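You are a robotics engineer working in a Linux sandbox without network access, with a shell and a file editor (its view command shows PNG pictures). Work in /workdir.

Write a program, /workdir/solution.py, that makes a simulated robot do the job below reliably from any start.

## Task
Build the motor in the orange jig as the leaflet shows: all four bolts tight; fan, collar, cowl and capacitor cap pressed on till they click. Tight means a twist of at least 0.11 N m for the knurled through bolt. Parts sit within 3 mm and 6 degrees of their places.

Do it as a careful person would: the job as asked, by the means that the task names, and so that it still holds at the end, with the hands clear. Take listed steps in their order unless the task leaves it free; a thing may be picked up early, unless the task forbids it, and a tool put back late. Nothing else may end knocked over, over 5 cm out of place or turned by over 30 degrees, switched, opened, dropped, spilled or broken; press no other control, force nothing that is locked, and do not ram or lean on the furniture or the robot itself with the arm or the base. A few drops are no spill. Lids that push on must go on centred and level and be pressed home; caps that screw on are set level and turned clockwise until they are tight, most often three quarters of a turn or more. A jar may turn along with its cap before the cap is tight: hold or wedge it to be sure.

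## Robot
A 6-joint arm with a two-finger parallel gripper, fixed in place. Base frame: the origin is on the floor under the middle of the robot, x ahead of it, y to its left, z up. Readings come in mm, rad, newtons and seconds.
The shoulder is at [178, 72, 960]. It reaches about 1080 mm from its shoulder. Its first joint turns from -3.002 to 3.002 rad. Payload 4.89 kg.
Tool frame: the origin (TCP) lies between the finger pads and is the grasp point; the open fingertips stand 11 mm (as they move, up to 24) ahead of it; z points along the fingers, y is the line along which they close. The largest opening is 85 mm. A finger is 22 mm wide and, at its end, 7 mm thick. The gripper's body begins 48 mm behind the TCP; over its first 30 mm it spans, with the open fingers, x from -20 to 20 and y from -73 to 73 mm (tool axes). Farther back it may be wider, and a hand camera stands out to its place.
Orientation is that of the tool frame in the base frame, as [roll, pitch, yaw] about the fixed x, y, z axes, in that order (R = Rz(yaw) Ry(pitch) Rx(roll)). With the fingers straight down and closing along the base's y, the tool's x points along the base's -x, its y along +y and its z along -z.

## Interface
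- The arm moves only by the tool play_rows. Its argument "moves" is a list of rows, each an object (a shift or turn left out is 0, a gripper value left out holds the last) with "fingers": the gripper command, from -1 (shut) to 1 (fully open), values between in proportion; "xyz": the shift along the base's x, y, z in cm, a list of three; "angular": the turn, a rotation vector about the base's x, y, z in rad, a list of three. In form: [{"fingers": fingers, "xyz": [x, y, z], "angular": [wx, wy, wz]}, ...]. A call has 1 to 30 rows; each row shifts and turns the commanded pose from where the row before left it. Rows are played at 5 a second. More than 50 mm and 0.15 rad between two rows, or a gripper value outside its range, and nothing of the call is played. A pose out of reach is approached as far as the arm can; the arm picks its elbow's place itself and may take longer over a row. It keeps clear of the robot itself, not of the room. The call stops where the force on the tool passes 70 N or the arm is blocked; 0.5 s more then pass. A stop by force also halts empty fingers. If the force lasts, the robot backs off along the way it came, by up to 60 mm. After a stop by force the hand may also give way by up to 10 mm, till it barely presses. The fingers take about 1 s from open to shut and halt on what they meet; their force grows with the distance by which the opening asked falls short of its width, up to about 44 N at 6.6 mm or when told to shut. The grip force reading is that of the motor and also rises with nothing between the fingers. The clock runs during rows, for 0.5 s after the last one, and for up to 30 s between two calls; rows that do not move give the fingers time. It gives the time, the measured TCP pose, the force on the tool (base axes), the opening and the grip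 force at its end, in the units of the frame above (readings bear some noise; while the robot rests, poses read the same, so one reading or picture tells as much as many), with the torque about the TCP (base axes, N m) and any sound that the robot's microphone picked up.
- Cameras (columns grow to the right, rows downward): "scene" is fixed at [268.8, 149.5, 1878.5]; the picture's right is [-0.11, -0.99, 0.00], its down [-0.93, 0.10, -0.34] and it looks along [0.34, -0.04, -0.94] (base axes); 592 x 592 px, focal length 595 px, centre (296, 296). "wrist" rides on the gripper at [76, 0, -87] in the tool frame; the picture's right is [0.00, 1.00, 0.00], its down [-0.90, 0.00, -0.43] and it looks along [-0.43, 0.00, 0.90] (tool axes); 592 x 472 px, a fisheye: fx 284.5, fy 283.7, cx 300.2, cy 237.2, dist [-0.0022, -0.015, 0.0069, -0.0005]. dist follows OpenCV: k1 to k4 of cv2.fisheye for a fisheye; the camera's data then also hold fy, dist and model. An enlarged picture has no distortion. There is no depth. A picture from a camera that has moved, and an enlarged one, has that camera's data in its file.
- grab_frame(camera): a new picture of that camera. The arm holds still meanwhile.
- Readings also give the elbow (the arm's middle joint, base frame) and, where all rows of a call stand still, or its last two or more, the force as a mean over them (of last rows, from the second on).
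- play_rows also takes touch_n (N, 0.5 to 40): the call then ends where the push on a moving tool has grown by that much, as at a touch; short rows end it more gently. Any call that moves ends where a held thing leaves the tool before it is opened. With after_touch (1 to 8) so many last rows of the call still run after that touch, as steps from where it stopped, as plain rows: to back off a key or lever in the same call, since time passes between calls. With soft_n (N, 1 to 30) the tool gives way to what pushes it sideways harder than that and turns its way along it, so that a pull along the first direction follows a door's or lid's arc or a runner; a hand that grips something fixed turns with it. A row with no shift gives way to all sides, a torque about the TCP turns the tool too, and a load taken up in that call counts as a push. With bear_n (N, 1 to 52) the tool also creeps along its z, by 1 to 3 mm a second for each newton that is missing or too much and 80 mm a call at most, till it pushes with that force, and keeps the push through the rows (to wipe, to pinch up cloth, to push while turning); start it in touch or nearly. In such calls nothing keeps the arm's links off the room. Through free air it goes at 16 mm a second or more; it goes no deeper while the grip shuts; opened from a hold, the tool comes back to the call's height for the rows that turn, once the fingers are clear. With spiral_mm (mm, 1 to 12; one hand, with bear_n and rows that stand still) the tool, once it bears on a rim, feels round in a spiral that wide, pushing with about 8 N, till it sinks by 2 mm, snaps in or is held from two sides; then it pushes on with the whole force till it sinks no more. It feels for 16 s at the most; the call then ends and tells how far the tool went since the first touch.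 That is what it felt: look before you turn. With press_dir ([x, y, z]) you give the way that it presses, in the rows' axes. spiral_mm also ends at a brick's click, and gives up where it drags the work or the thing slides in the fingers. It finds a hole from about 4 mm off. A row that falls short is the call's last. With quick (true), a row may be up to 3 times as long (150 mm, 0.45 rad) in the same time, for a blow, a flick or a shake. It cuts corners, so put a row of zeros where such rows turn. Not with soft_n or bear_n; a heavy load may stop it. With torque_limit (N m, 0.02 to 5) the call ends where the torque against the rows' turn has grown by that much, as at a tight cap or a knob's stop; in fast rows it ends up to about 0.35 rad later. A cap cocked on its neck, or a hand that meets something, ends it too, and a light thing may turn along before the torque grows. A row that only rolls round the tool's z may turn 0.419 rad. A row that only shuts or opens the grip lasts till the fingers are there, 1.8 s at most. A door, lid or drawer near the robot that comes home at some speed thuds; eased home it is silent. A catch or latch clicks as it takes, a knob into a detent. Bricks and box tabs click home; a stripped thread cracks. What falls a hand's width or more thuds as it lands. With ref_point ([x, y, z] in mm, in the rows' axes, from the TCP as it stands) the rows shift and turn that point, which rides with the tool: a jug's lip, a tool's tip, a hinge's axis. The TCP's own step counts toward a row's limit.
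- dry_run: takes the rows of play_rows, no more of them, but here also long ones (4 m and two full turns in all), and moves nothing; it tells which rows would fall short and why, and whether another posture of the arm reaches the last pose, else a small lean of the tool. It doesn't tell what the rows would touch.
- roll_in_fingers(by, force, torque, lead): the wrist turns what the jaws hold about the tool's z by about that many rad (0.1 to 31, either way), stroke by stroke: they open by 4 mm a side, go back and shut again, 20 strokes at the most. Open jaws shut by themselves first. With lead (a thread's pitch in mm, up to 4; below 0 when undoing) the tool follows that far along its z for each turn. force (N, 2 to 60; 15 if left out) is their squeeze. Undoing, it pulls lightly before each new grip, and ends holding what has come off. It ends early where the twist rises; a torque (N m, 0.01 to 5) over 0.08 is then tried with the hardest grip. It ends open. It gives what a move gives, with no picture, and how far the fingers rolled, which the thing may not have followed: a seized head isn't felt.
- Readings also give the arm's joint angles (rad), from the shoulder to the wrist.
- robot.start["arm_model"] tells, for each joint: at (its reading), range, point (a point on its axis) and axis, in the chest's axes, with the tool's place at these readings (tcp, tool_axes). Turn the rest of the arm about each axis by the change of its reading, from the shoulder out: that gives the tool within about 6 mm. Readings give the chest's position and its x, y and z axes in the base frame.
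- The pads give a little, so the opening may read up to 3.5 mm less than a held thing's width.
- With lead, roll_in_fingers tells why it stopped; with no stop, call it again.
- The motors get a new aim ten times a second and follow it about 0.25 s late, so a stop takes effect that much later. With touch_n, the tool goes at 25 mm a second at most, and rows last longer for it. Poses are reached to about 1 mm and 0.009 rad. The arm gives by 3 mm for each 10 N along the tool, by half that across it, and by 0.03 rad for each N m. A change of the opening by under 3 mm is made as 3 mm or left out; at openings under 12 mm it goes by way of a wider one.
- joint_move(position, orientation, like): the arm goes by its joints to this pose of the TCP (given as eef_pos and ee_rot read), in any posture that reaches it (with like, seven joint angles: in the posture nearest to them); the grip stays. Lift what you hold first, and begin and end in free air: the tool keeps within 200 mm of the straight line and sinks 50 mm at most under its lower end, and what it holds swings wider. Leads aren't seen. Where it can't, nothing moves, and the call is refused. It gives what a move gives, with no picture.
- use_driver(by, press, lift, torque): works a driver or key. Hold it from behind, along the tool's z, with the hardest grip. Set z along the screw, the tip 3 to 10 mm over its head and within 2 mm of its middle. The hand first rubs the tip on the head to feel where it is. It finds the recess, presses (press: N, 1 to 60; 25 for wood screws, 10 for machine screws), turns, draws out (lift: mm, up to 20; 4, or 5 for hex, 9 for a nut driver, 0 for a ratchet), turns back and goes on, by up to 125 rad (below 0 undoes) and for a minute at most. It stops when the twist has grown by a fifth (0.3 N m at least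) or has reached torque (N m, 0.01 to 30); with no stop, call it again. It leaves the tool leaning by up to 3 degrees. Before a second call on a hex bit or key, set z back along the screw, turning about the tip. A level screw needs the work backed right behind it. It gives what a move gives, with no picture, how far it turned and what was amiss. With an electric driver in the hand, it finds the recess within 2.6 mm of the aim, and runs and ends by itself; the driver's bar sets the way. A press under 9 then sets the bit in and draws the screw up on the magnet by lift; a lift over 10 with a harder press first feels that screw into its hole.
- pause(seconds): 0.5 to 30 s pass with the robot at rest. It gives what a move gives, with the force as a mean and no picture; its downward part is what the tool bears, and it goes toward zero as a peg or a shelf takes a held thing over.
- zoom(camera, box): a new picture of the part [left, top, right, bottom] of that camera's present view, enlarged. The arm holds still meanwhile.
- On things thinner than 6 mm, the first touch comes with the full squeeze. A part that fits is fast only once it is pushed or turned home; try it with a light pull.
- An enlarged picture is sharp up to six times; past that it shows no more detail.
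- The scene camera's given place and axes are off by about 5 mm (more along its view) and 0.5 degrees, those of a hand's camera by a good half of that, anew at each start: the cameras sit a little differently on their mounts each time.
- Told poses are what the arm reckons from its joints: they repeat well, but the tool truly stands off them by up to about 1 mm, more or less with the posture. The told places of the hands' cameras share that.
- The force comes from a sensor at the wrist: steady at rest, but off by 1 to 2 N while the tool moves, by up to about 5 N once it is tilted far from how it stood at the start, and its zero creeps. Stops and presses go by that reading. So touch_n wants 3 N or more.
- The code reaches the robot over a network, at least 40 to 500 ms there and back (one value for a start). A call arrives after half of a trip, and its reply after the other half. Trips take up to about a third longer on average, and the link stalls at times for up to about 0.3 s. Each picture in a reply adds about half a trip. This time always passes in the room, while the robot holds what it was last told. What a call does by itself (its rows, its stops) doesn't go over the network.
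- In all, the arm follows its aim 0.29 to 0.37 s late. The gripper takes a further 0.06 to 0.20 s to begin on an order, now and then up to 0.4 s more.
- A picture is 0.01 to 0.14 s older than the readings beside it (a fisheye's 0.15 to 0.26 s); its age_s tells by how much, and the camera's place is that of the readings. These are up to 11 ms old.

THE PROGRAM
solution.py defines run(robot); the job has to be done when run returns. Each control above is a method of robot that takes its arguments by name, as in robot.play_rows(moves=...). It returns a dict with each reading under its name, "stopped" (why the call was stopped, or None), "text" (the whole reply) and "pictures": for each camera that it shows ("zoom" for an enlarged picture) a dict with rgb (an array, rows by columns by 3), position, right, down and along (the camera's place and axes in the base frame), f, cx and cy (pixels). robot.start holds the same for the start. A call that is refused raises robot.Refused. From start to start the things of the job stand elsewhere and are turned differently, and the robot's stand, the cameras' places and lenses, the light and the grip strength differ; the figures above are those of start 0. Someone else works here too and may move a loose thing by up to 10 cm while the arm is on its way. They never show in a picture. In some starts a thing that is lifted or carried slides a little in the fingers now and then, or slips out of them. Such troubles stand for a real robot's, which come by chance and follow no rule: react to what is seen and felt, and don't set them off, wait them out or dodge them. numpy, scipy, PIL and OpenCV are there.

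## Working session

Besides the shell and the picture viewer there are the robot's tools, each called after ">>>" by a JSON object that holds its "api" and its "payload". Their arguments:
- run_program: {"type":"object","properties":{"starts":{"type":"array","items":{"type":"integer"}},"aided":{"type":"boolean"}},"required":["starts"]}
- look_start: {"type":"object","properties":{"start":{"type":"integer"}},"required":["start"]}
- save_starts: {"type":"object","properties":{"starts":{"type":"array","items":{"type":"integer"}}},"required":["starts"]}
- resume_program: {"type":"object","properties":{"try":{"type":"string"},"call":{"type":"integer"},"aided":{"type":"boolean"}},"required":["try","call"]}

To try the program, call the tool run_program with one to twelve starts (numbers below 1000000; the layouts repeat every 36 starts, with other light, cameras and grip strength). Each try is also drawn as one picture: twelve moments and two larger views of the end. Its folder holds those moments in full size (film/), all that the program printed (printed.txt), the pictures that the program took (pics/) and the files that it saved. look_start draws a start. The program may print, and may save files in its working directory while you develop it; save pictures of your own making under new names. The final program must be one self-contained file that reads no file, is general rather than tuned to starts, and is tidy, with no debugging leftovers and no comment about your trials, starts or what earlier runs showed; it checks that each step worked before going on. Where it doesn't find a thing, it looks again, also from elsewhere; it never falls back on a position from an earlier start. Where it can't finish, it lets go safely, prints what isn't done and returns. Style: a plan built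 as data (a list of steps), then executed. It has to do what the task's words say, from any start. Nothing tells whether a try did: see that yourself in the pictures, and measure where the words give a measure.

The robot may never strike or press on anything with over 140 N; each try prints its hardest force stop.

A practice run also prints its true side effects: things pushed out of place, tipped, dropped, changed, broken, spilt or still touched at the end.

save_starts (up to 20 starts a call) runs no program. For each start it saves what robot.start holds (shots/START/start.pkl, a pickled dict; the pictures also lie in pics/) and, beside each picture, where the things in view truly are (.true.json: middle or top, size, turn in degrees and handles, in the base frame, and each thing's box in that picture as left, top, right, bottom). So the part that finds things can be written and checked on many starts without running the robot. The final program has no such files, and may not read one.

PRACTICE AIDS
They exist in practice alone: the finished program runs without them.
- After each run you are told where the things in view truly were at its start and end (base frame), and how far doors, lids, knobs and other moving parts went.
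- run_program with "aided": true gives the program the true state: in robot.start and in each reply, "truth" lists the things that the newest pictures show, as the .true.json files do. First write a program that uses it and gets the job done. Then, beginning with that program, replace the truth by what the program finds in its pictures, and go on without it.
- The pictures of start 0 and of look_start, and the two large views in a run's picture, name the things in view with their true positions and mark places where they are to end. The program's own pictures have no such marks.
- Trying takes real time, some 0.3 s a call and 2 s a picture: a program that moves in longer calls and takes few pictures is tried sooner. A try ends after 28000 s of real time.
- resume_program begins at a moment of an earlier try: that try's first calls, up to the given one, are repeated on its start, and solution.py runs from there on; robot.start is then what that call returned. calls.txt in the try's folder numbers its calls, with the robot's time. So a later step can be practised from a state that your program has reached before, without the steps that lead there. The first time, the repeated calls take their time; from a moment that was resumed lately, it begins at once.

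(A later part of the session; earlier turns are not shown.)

View /tmp/m1.png

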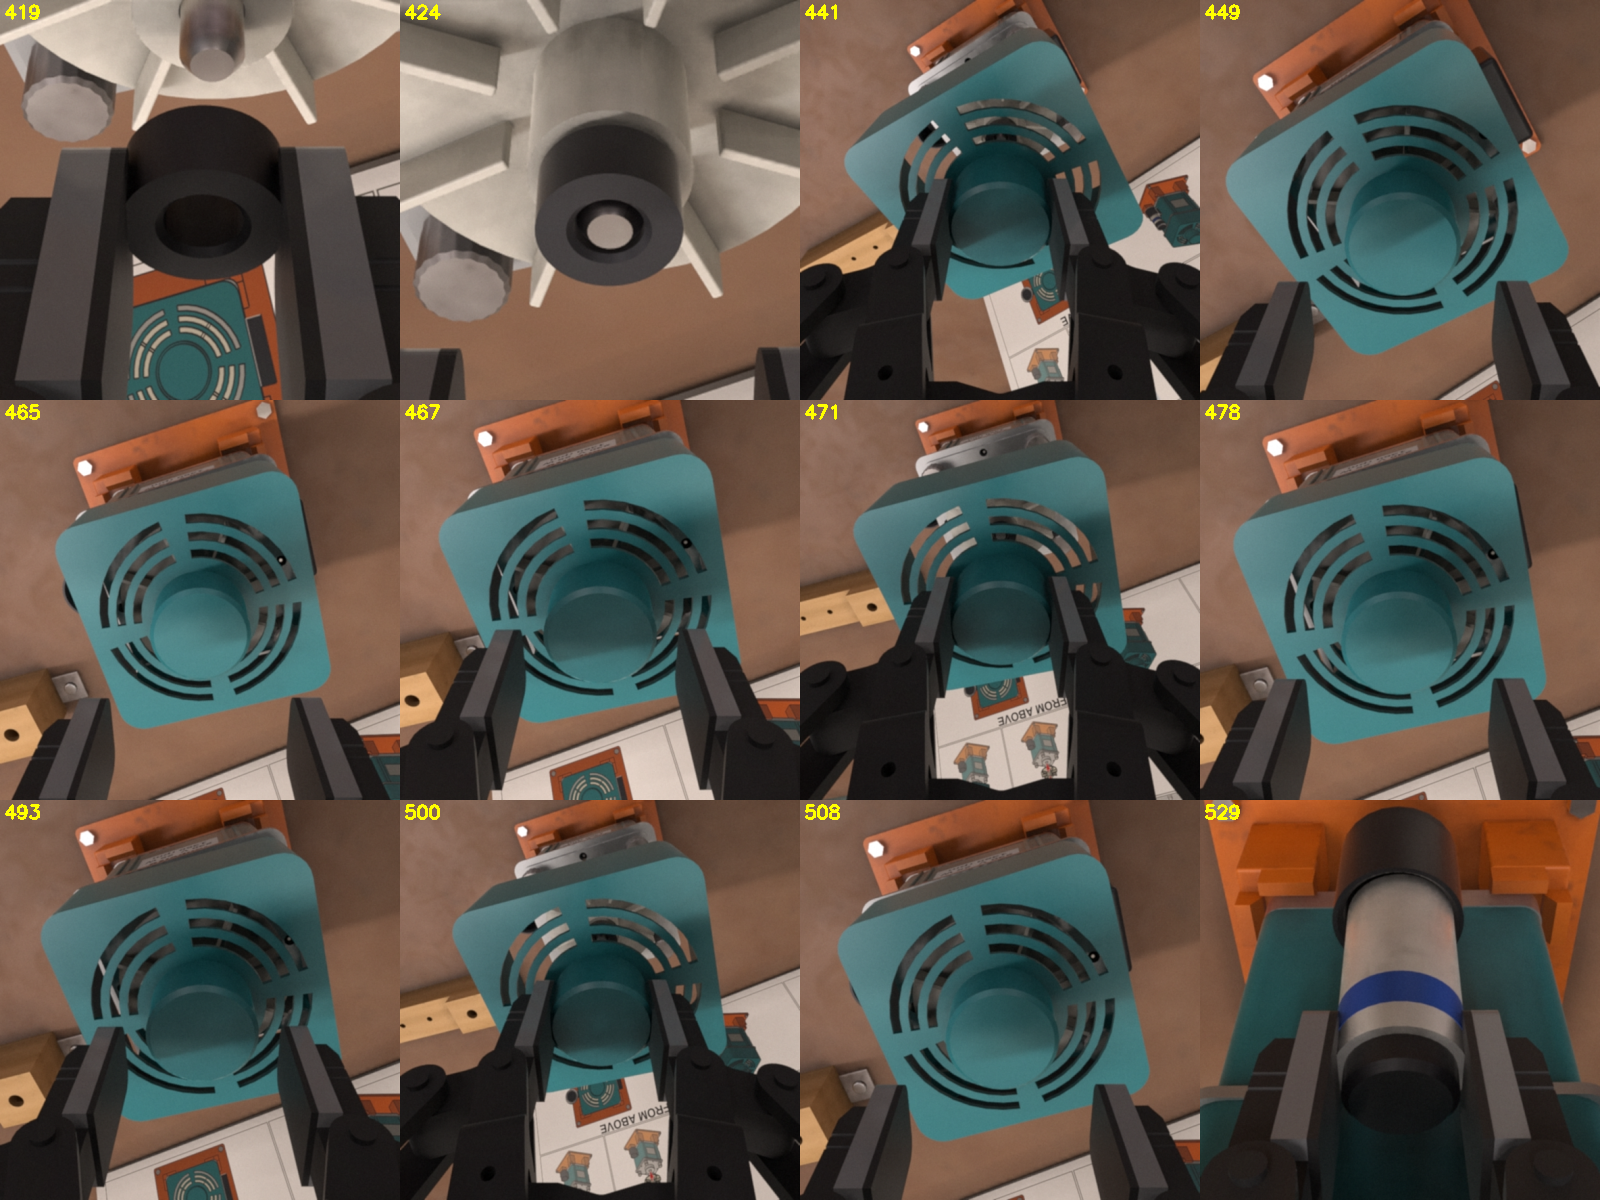

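```bash
cd /workdir; cat > /tmp/hid.py <<'E'
import json,glob,os,cv2,numpy as np
J={420:(495,523),421:(460,559),422:(495,595),423:(530,488),424:(530,630),425:(494,594),426:(566,523),427:(530,559),428:(424,524),429:(601,559),430:(530,488),431:(566,523)}
rows=[[],[],[]]
for s,(x,y) in J.items():
    d=f'runs/059_start{s}'; calls=[l.split() for l in open(d+'/calls.txt')]
    zooms=[int(c[0]) for c in calls if 'zoom' in c]; roll=min(int(c[0]) for c in calls if 'roll_in_fingers' in c)
    fs=sorted(glob.glob(d+'/pics/*_zoom.json'),key=lambda p:int(os.path.basename(p).split('_')[0]))
    P=[json.load(open(f)) for f in fs]
    def px(p,z):
        v=np.array([x,y,z])-p['position']; a=v@p['along']; return np.array([p['cx']+p['f']*(v@p['right'])/a,p['cy']+p['f']*(v@p['down'])/a]),p['f']/a
    for r,(z,lo,hi,before) in enumerate(((791.5,10,14,True),(864,12,16,True),(899.5,13,19,False))):
        ks=[k for k,p in enumerate(P) if (zooms[k]<roll)==before and np.linalg.norm(px(p,z)[0]-296)<75 and lo<px(p,z)[1]<hi and np.hypot(p['position'][0]-x,p['position'][1]-y)<170]
        im=cv2.resize(cv2.imread(fs[ks[-1]][:-4]+'png'),(250,250),interpolation=cv2.INTER_AREA) if ks else np.zeros((250,250,3),np.uint8)
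        cv2.putText(im,str(s),(4,20),0,.7,(0,255,255),2); rows[r].append(im)
cv2.imwrite('/tmp/m1.png',np.vstack([np.hstack(r[k:k+6]) for r in rows for k in (0,6)]))
E
python3 /tmp/hid.py; python3 - <<'E'
import ast,re
s=open('/workdir/solution.py').read(); t=ast.parse(s)
names=[n.name for n in ast.walk(t) if isinstance(n,(ast.FunctionDef,ast.ClassDef))]+[x.id for n in t.body if isinstance(n,ast.Assign) for g in n.targets for x in ast.walk(g) if isinstance(x,ast.Name)]
print('unused:',[n for n in names if len(re.findall(r'\b'+n+r'\b',s))<2 and n!='run'])
print('suspicious:',re.findall(r'.*(?:# dev|open\(|pickle|truth|/workdir|start \d|trial|debug).*',s)); print([l.strip() for l in s.split('\n') if 'print(' in l])
E
```

```text
unused: []
suspicious: ['            trial = nudged(start, change, pivot, axes)', '            return np.concatenate([((v.pixels(apply(trial, p)) - u) * n).sum(1) for v, p, u, n in found])']
['print(f"{step.name}: {trouble}")', 'print(f"letting go: {trouble}")', 'print("Not done: " + ", ".join(step.name for step in PLAN[done:]))', 'print("The motor is built.")']
```

View /tmp/m1.png

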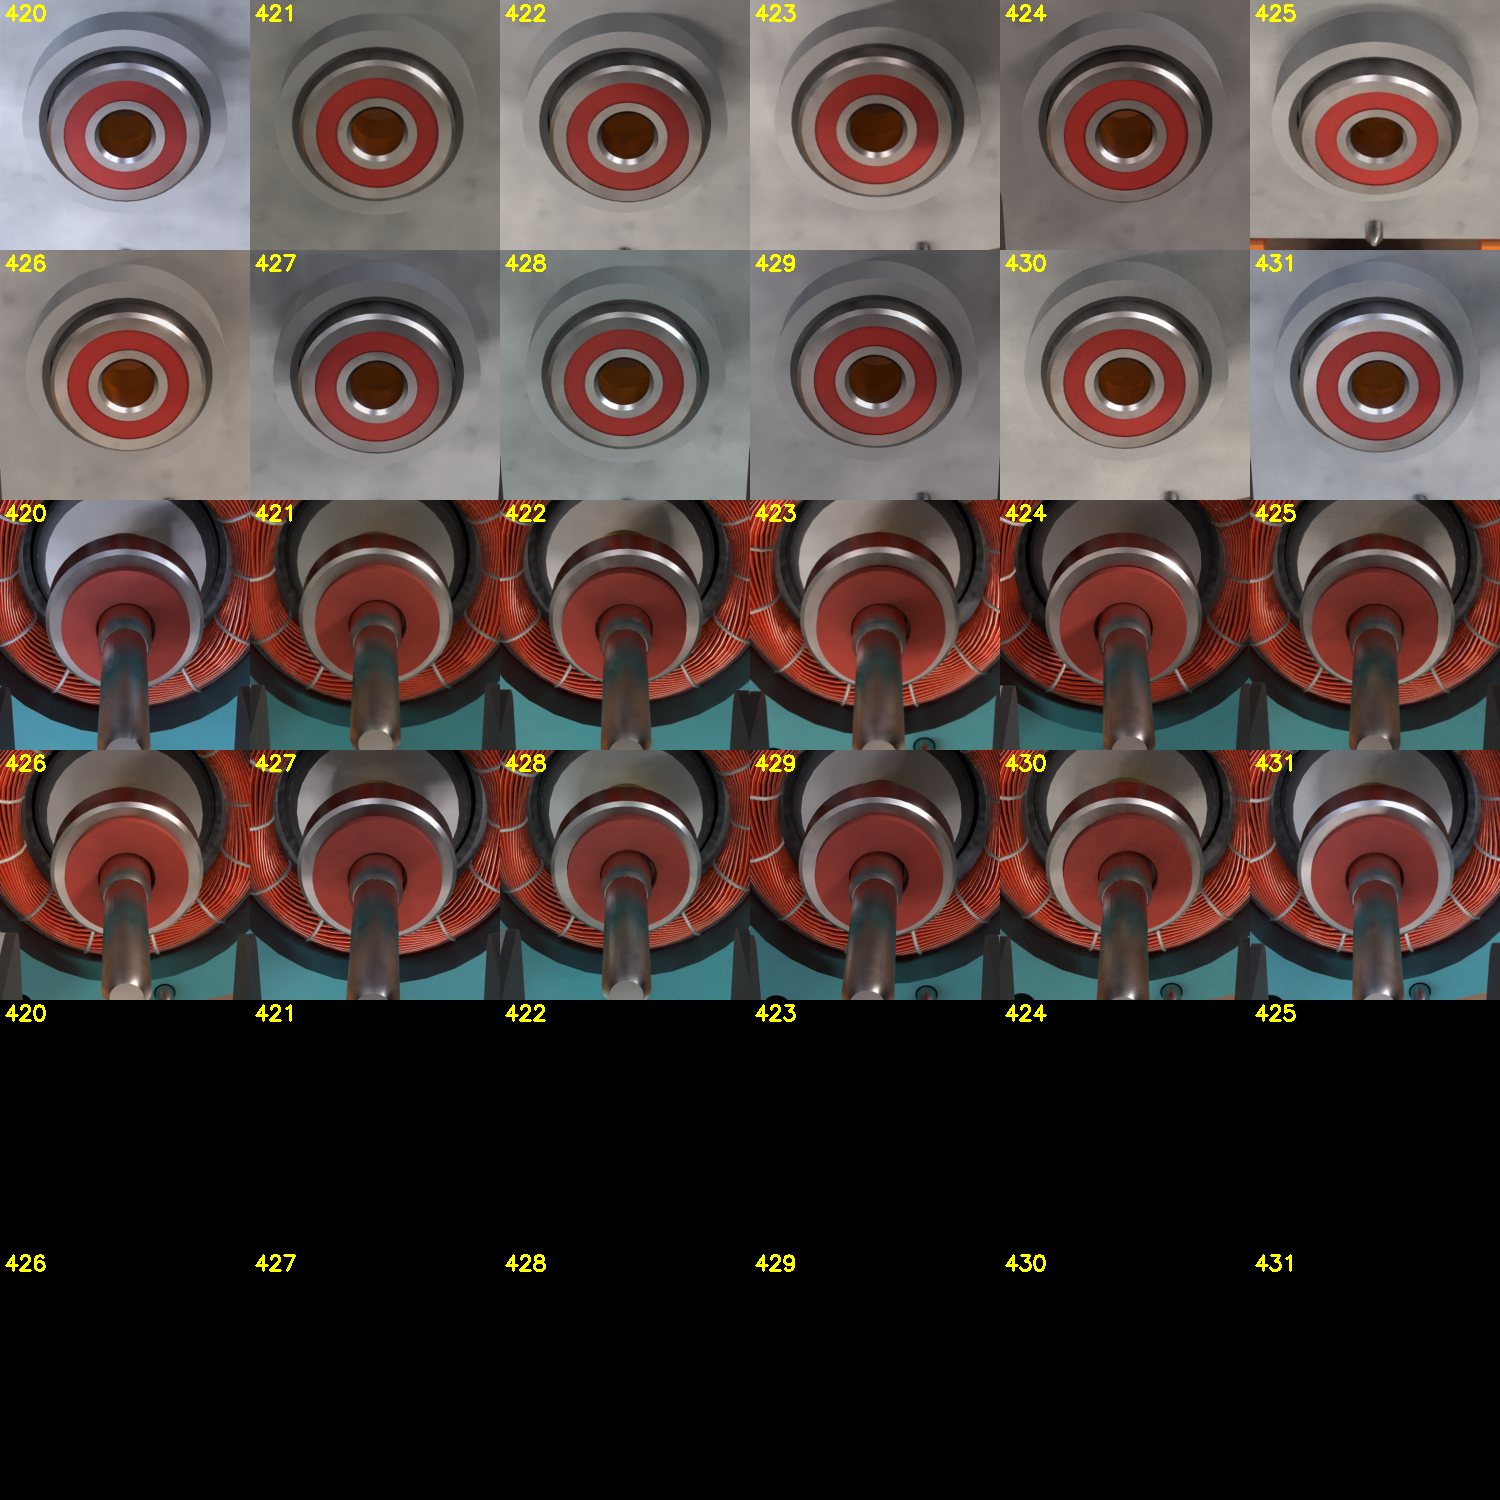

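```bash
cd /workdir; sed -i 's/(899.5,13,19,False)/(899.5,10,15,False)/; s/for r in rows for k/for r in rows[2:] for k/' /tmp/hid.py; python3 /tmp/hid.py; cmp solution.py runs/059_start431/solution.py && echo same; grep -c slipped runs/059_start*/printed.txt | tr '\n' ' '; grep -l "not where it was" runs/059_start*/printed.txt | wc -l
```

```text
same
runs/059_start420/printed.txt:2 runs/059_start421/printed.txt:0 runs/059_start422/printed.txt:1 runs/059_start423/printed.txt:2 runs/059_start424/printed.txt:0 runs/059_start425/printed.txt:0 runs/059_start426/printed.txt:1 runs/059_start427/printed.txt:0 runs/059_start428/printed.txt:0 runs/059_start429/printed.txt:0 runs/059_start430/printed.txt:1 runs/059_start431/printed.txt:0 7
```

View /tmp/m1.png

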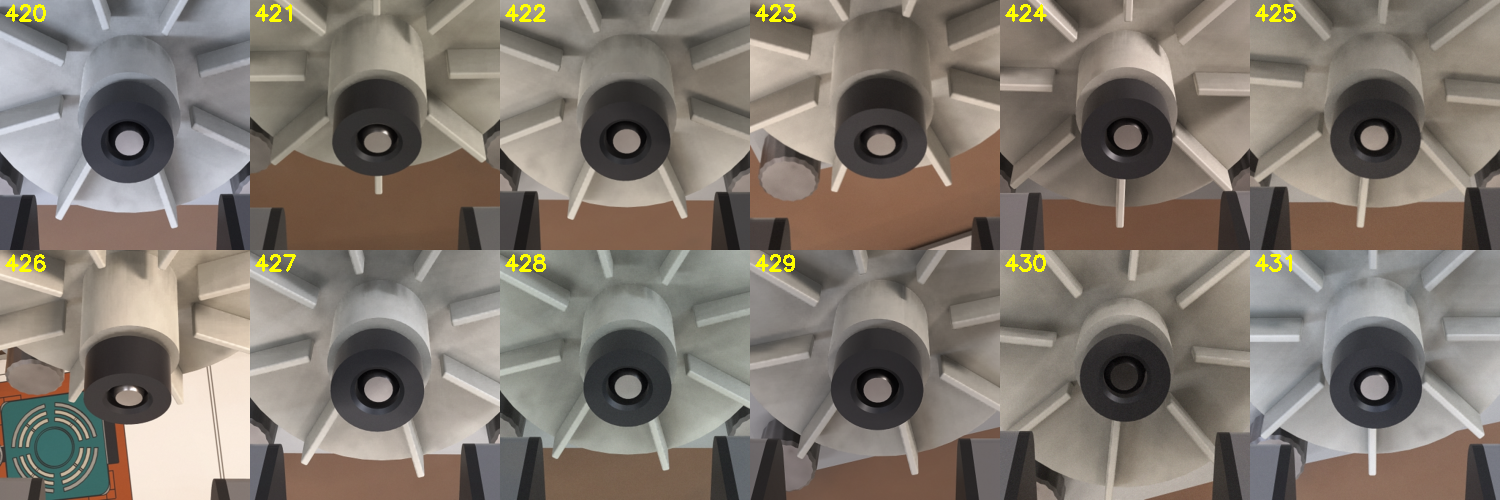

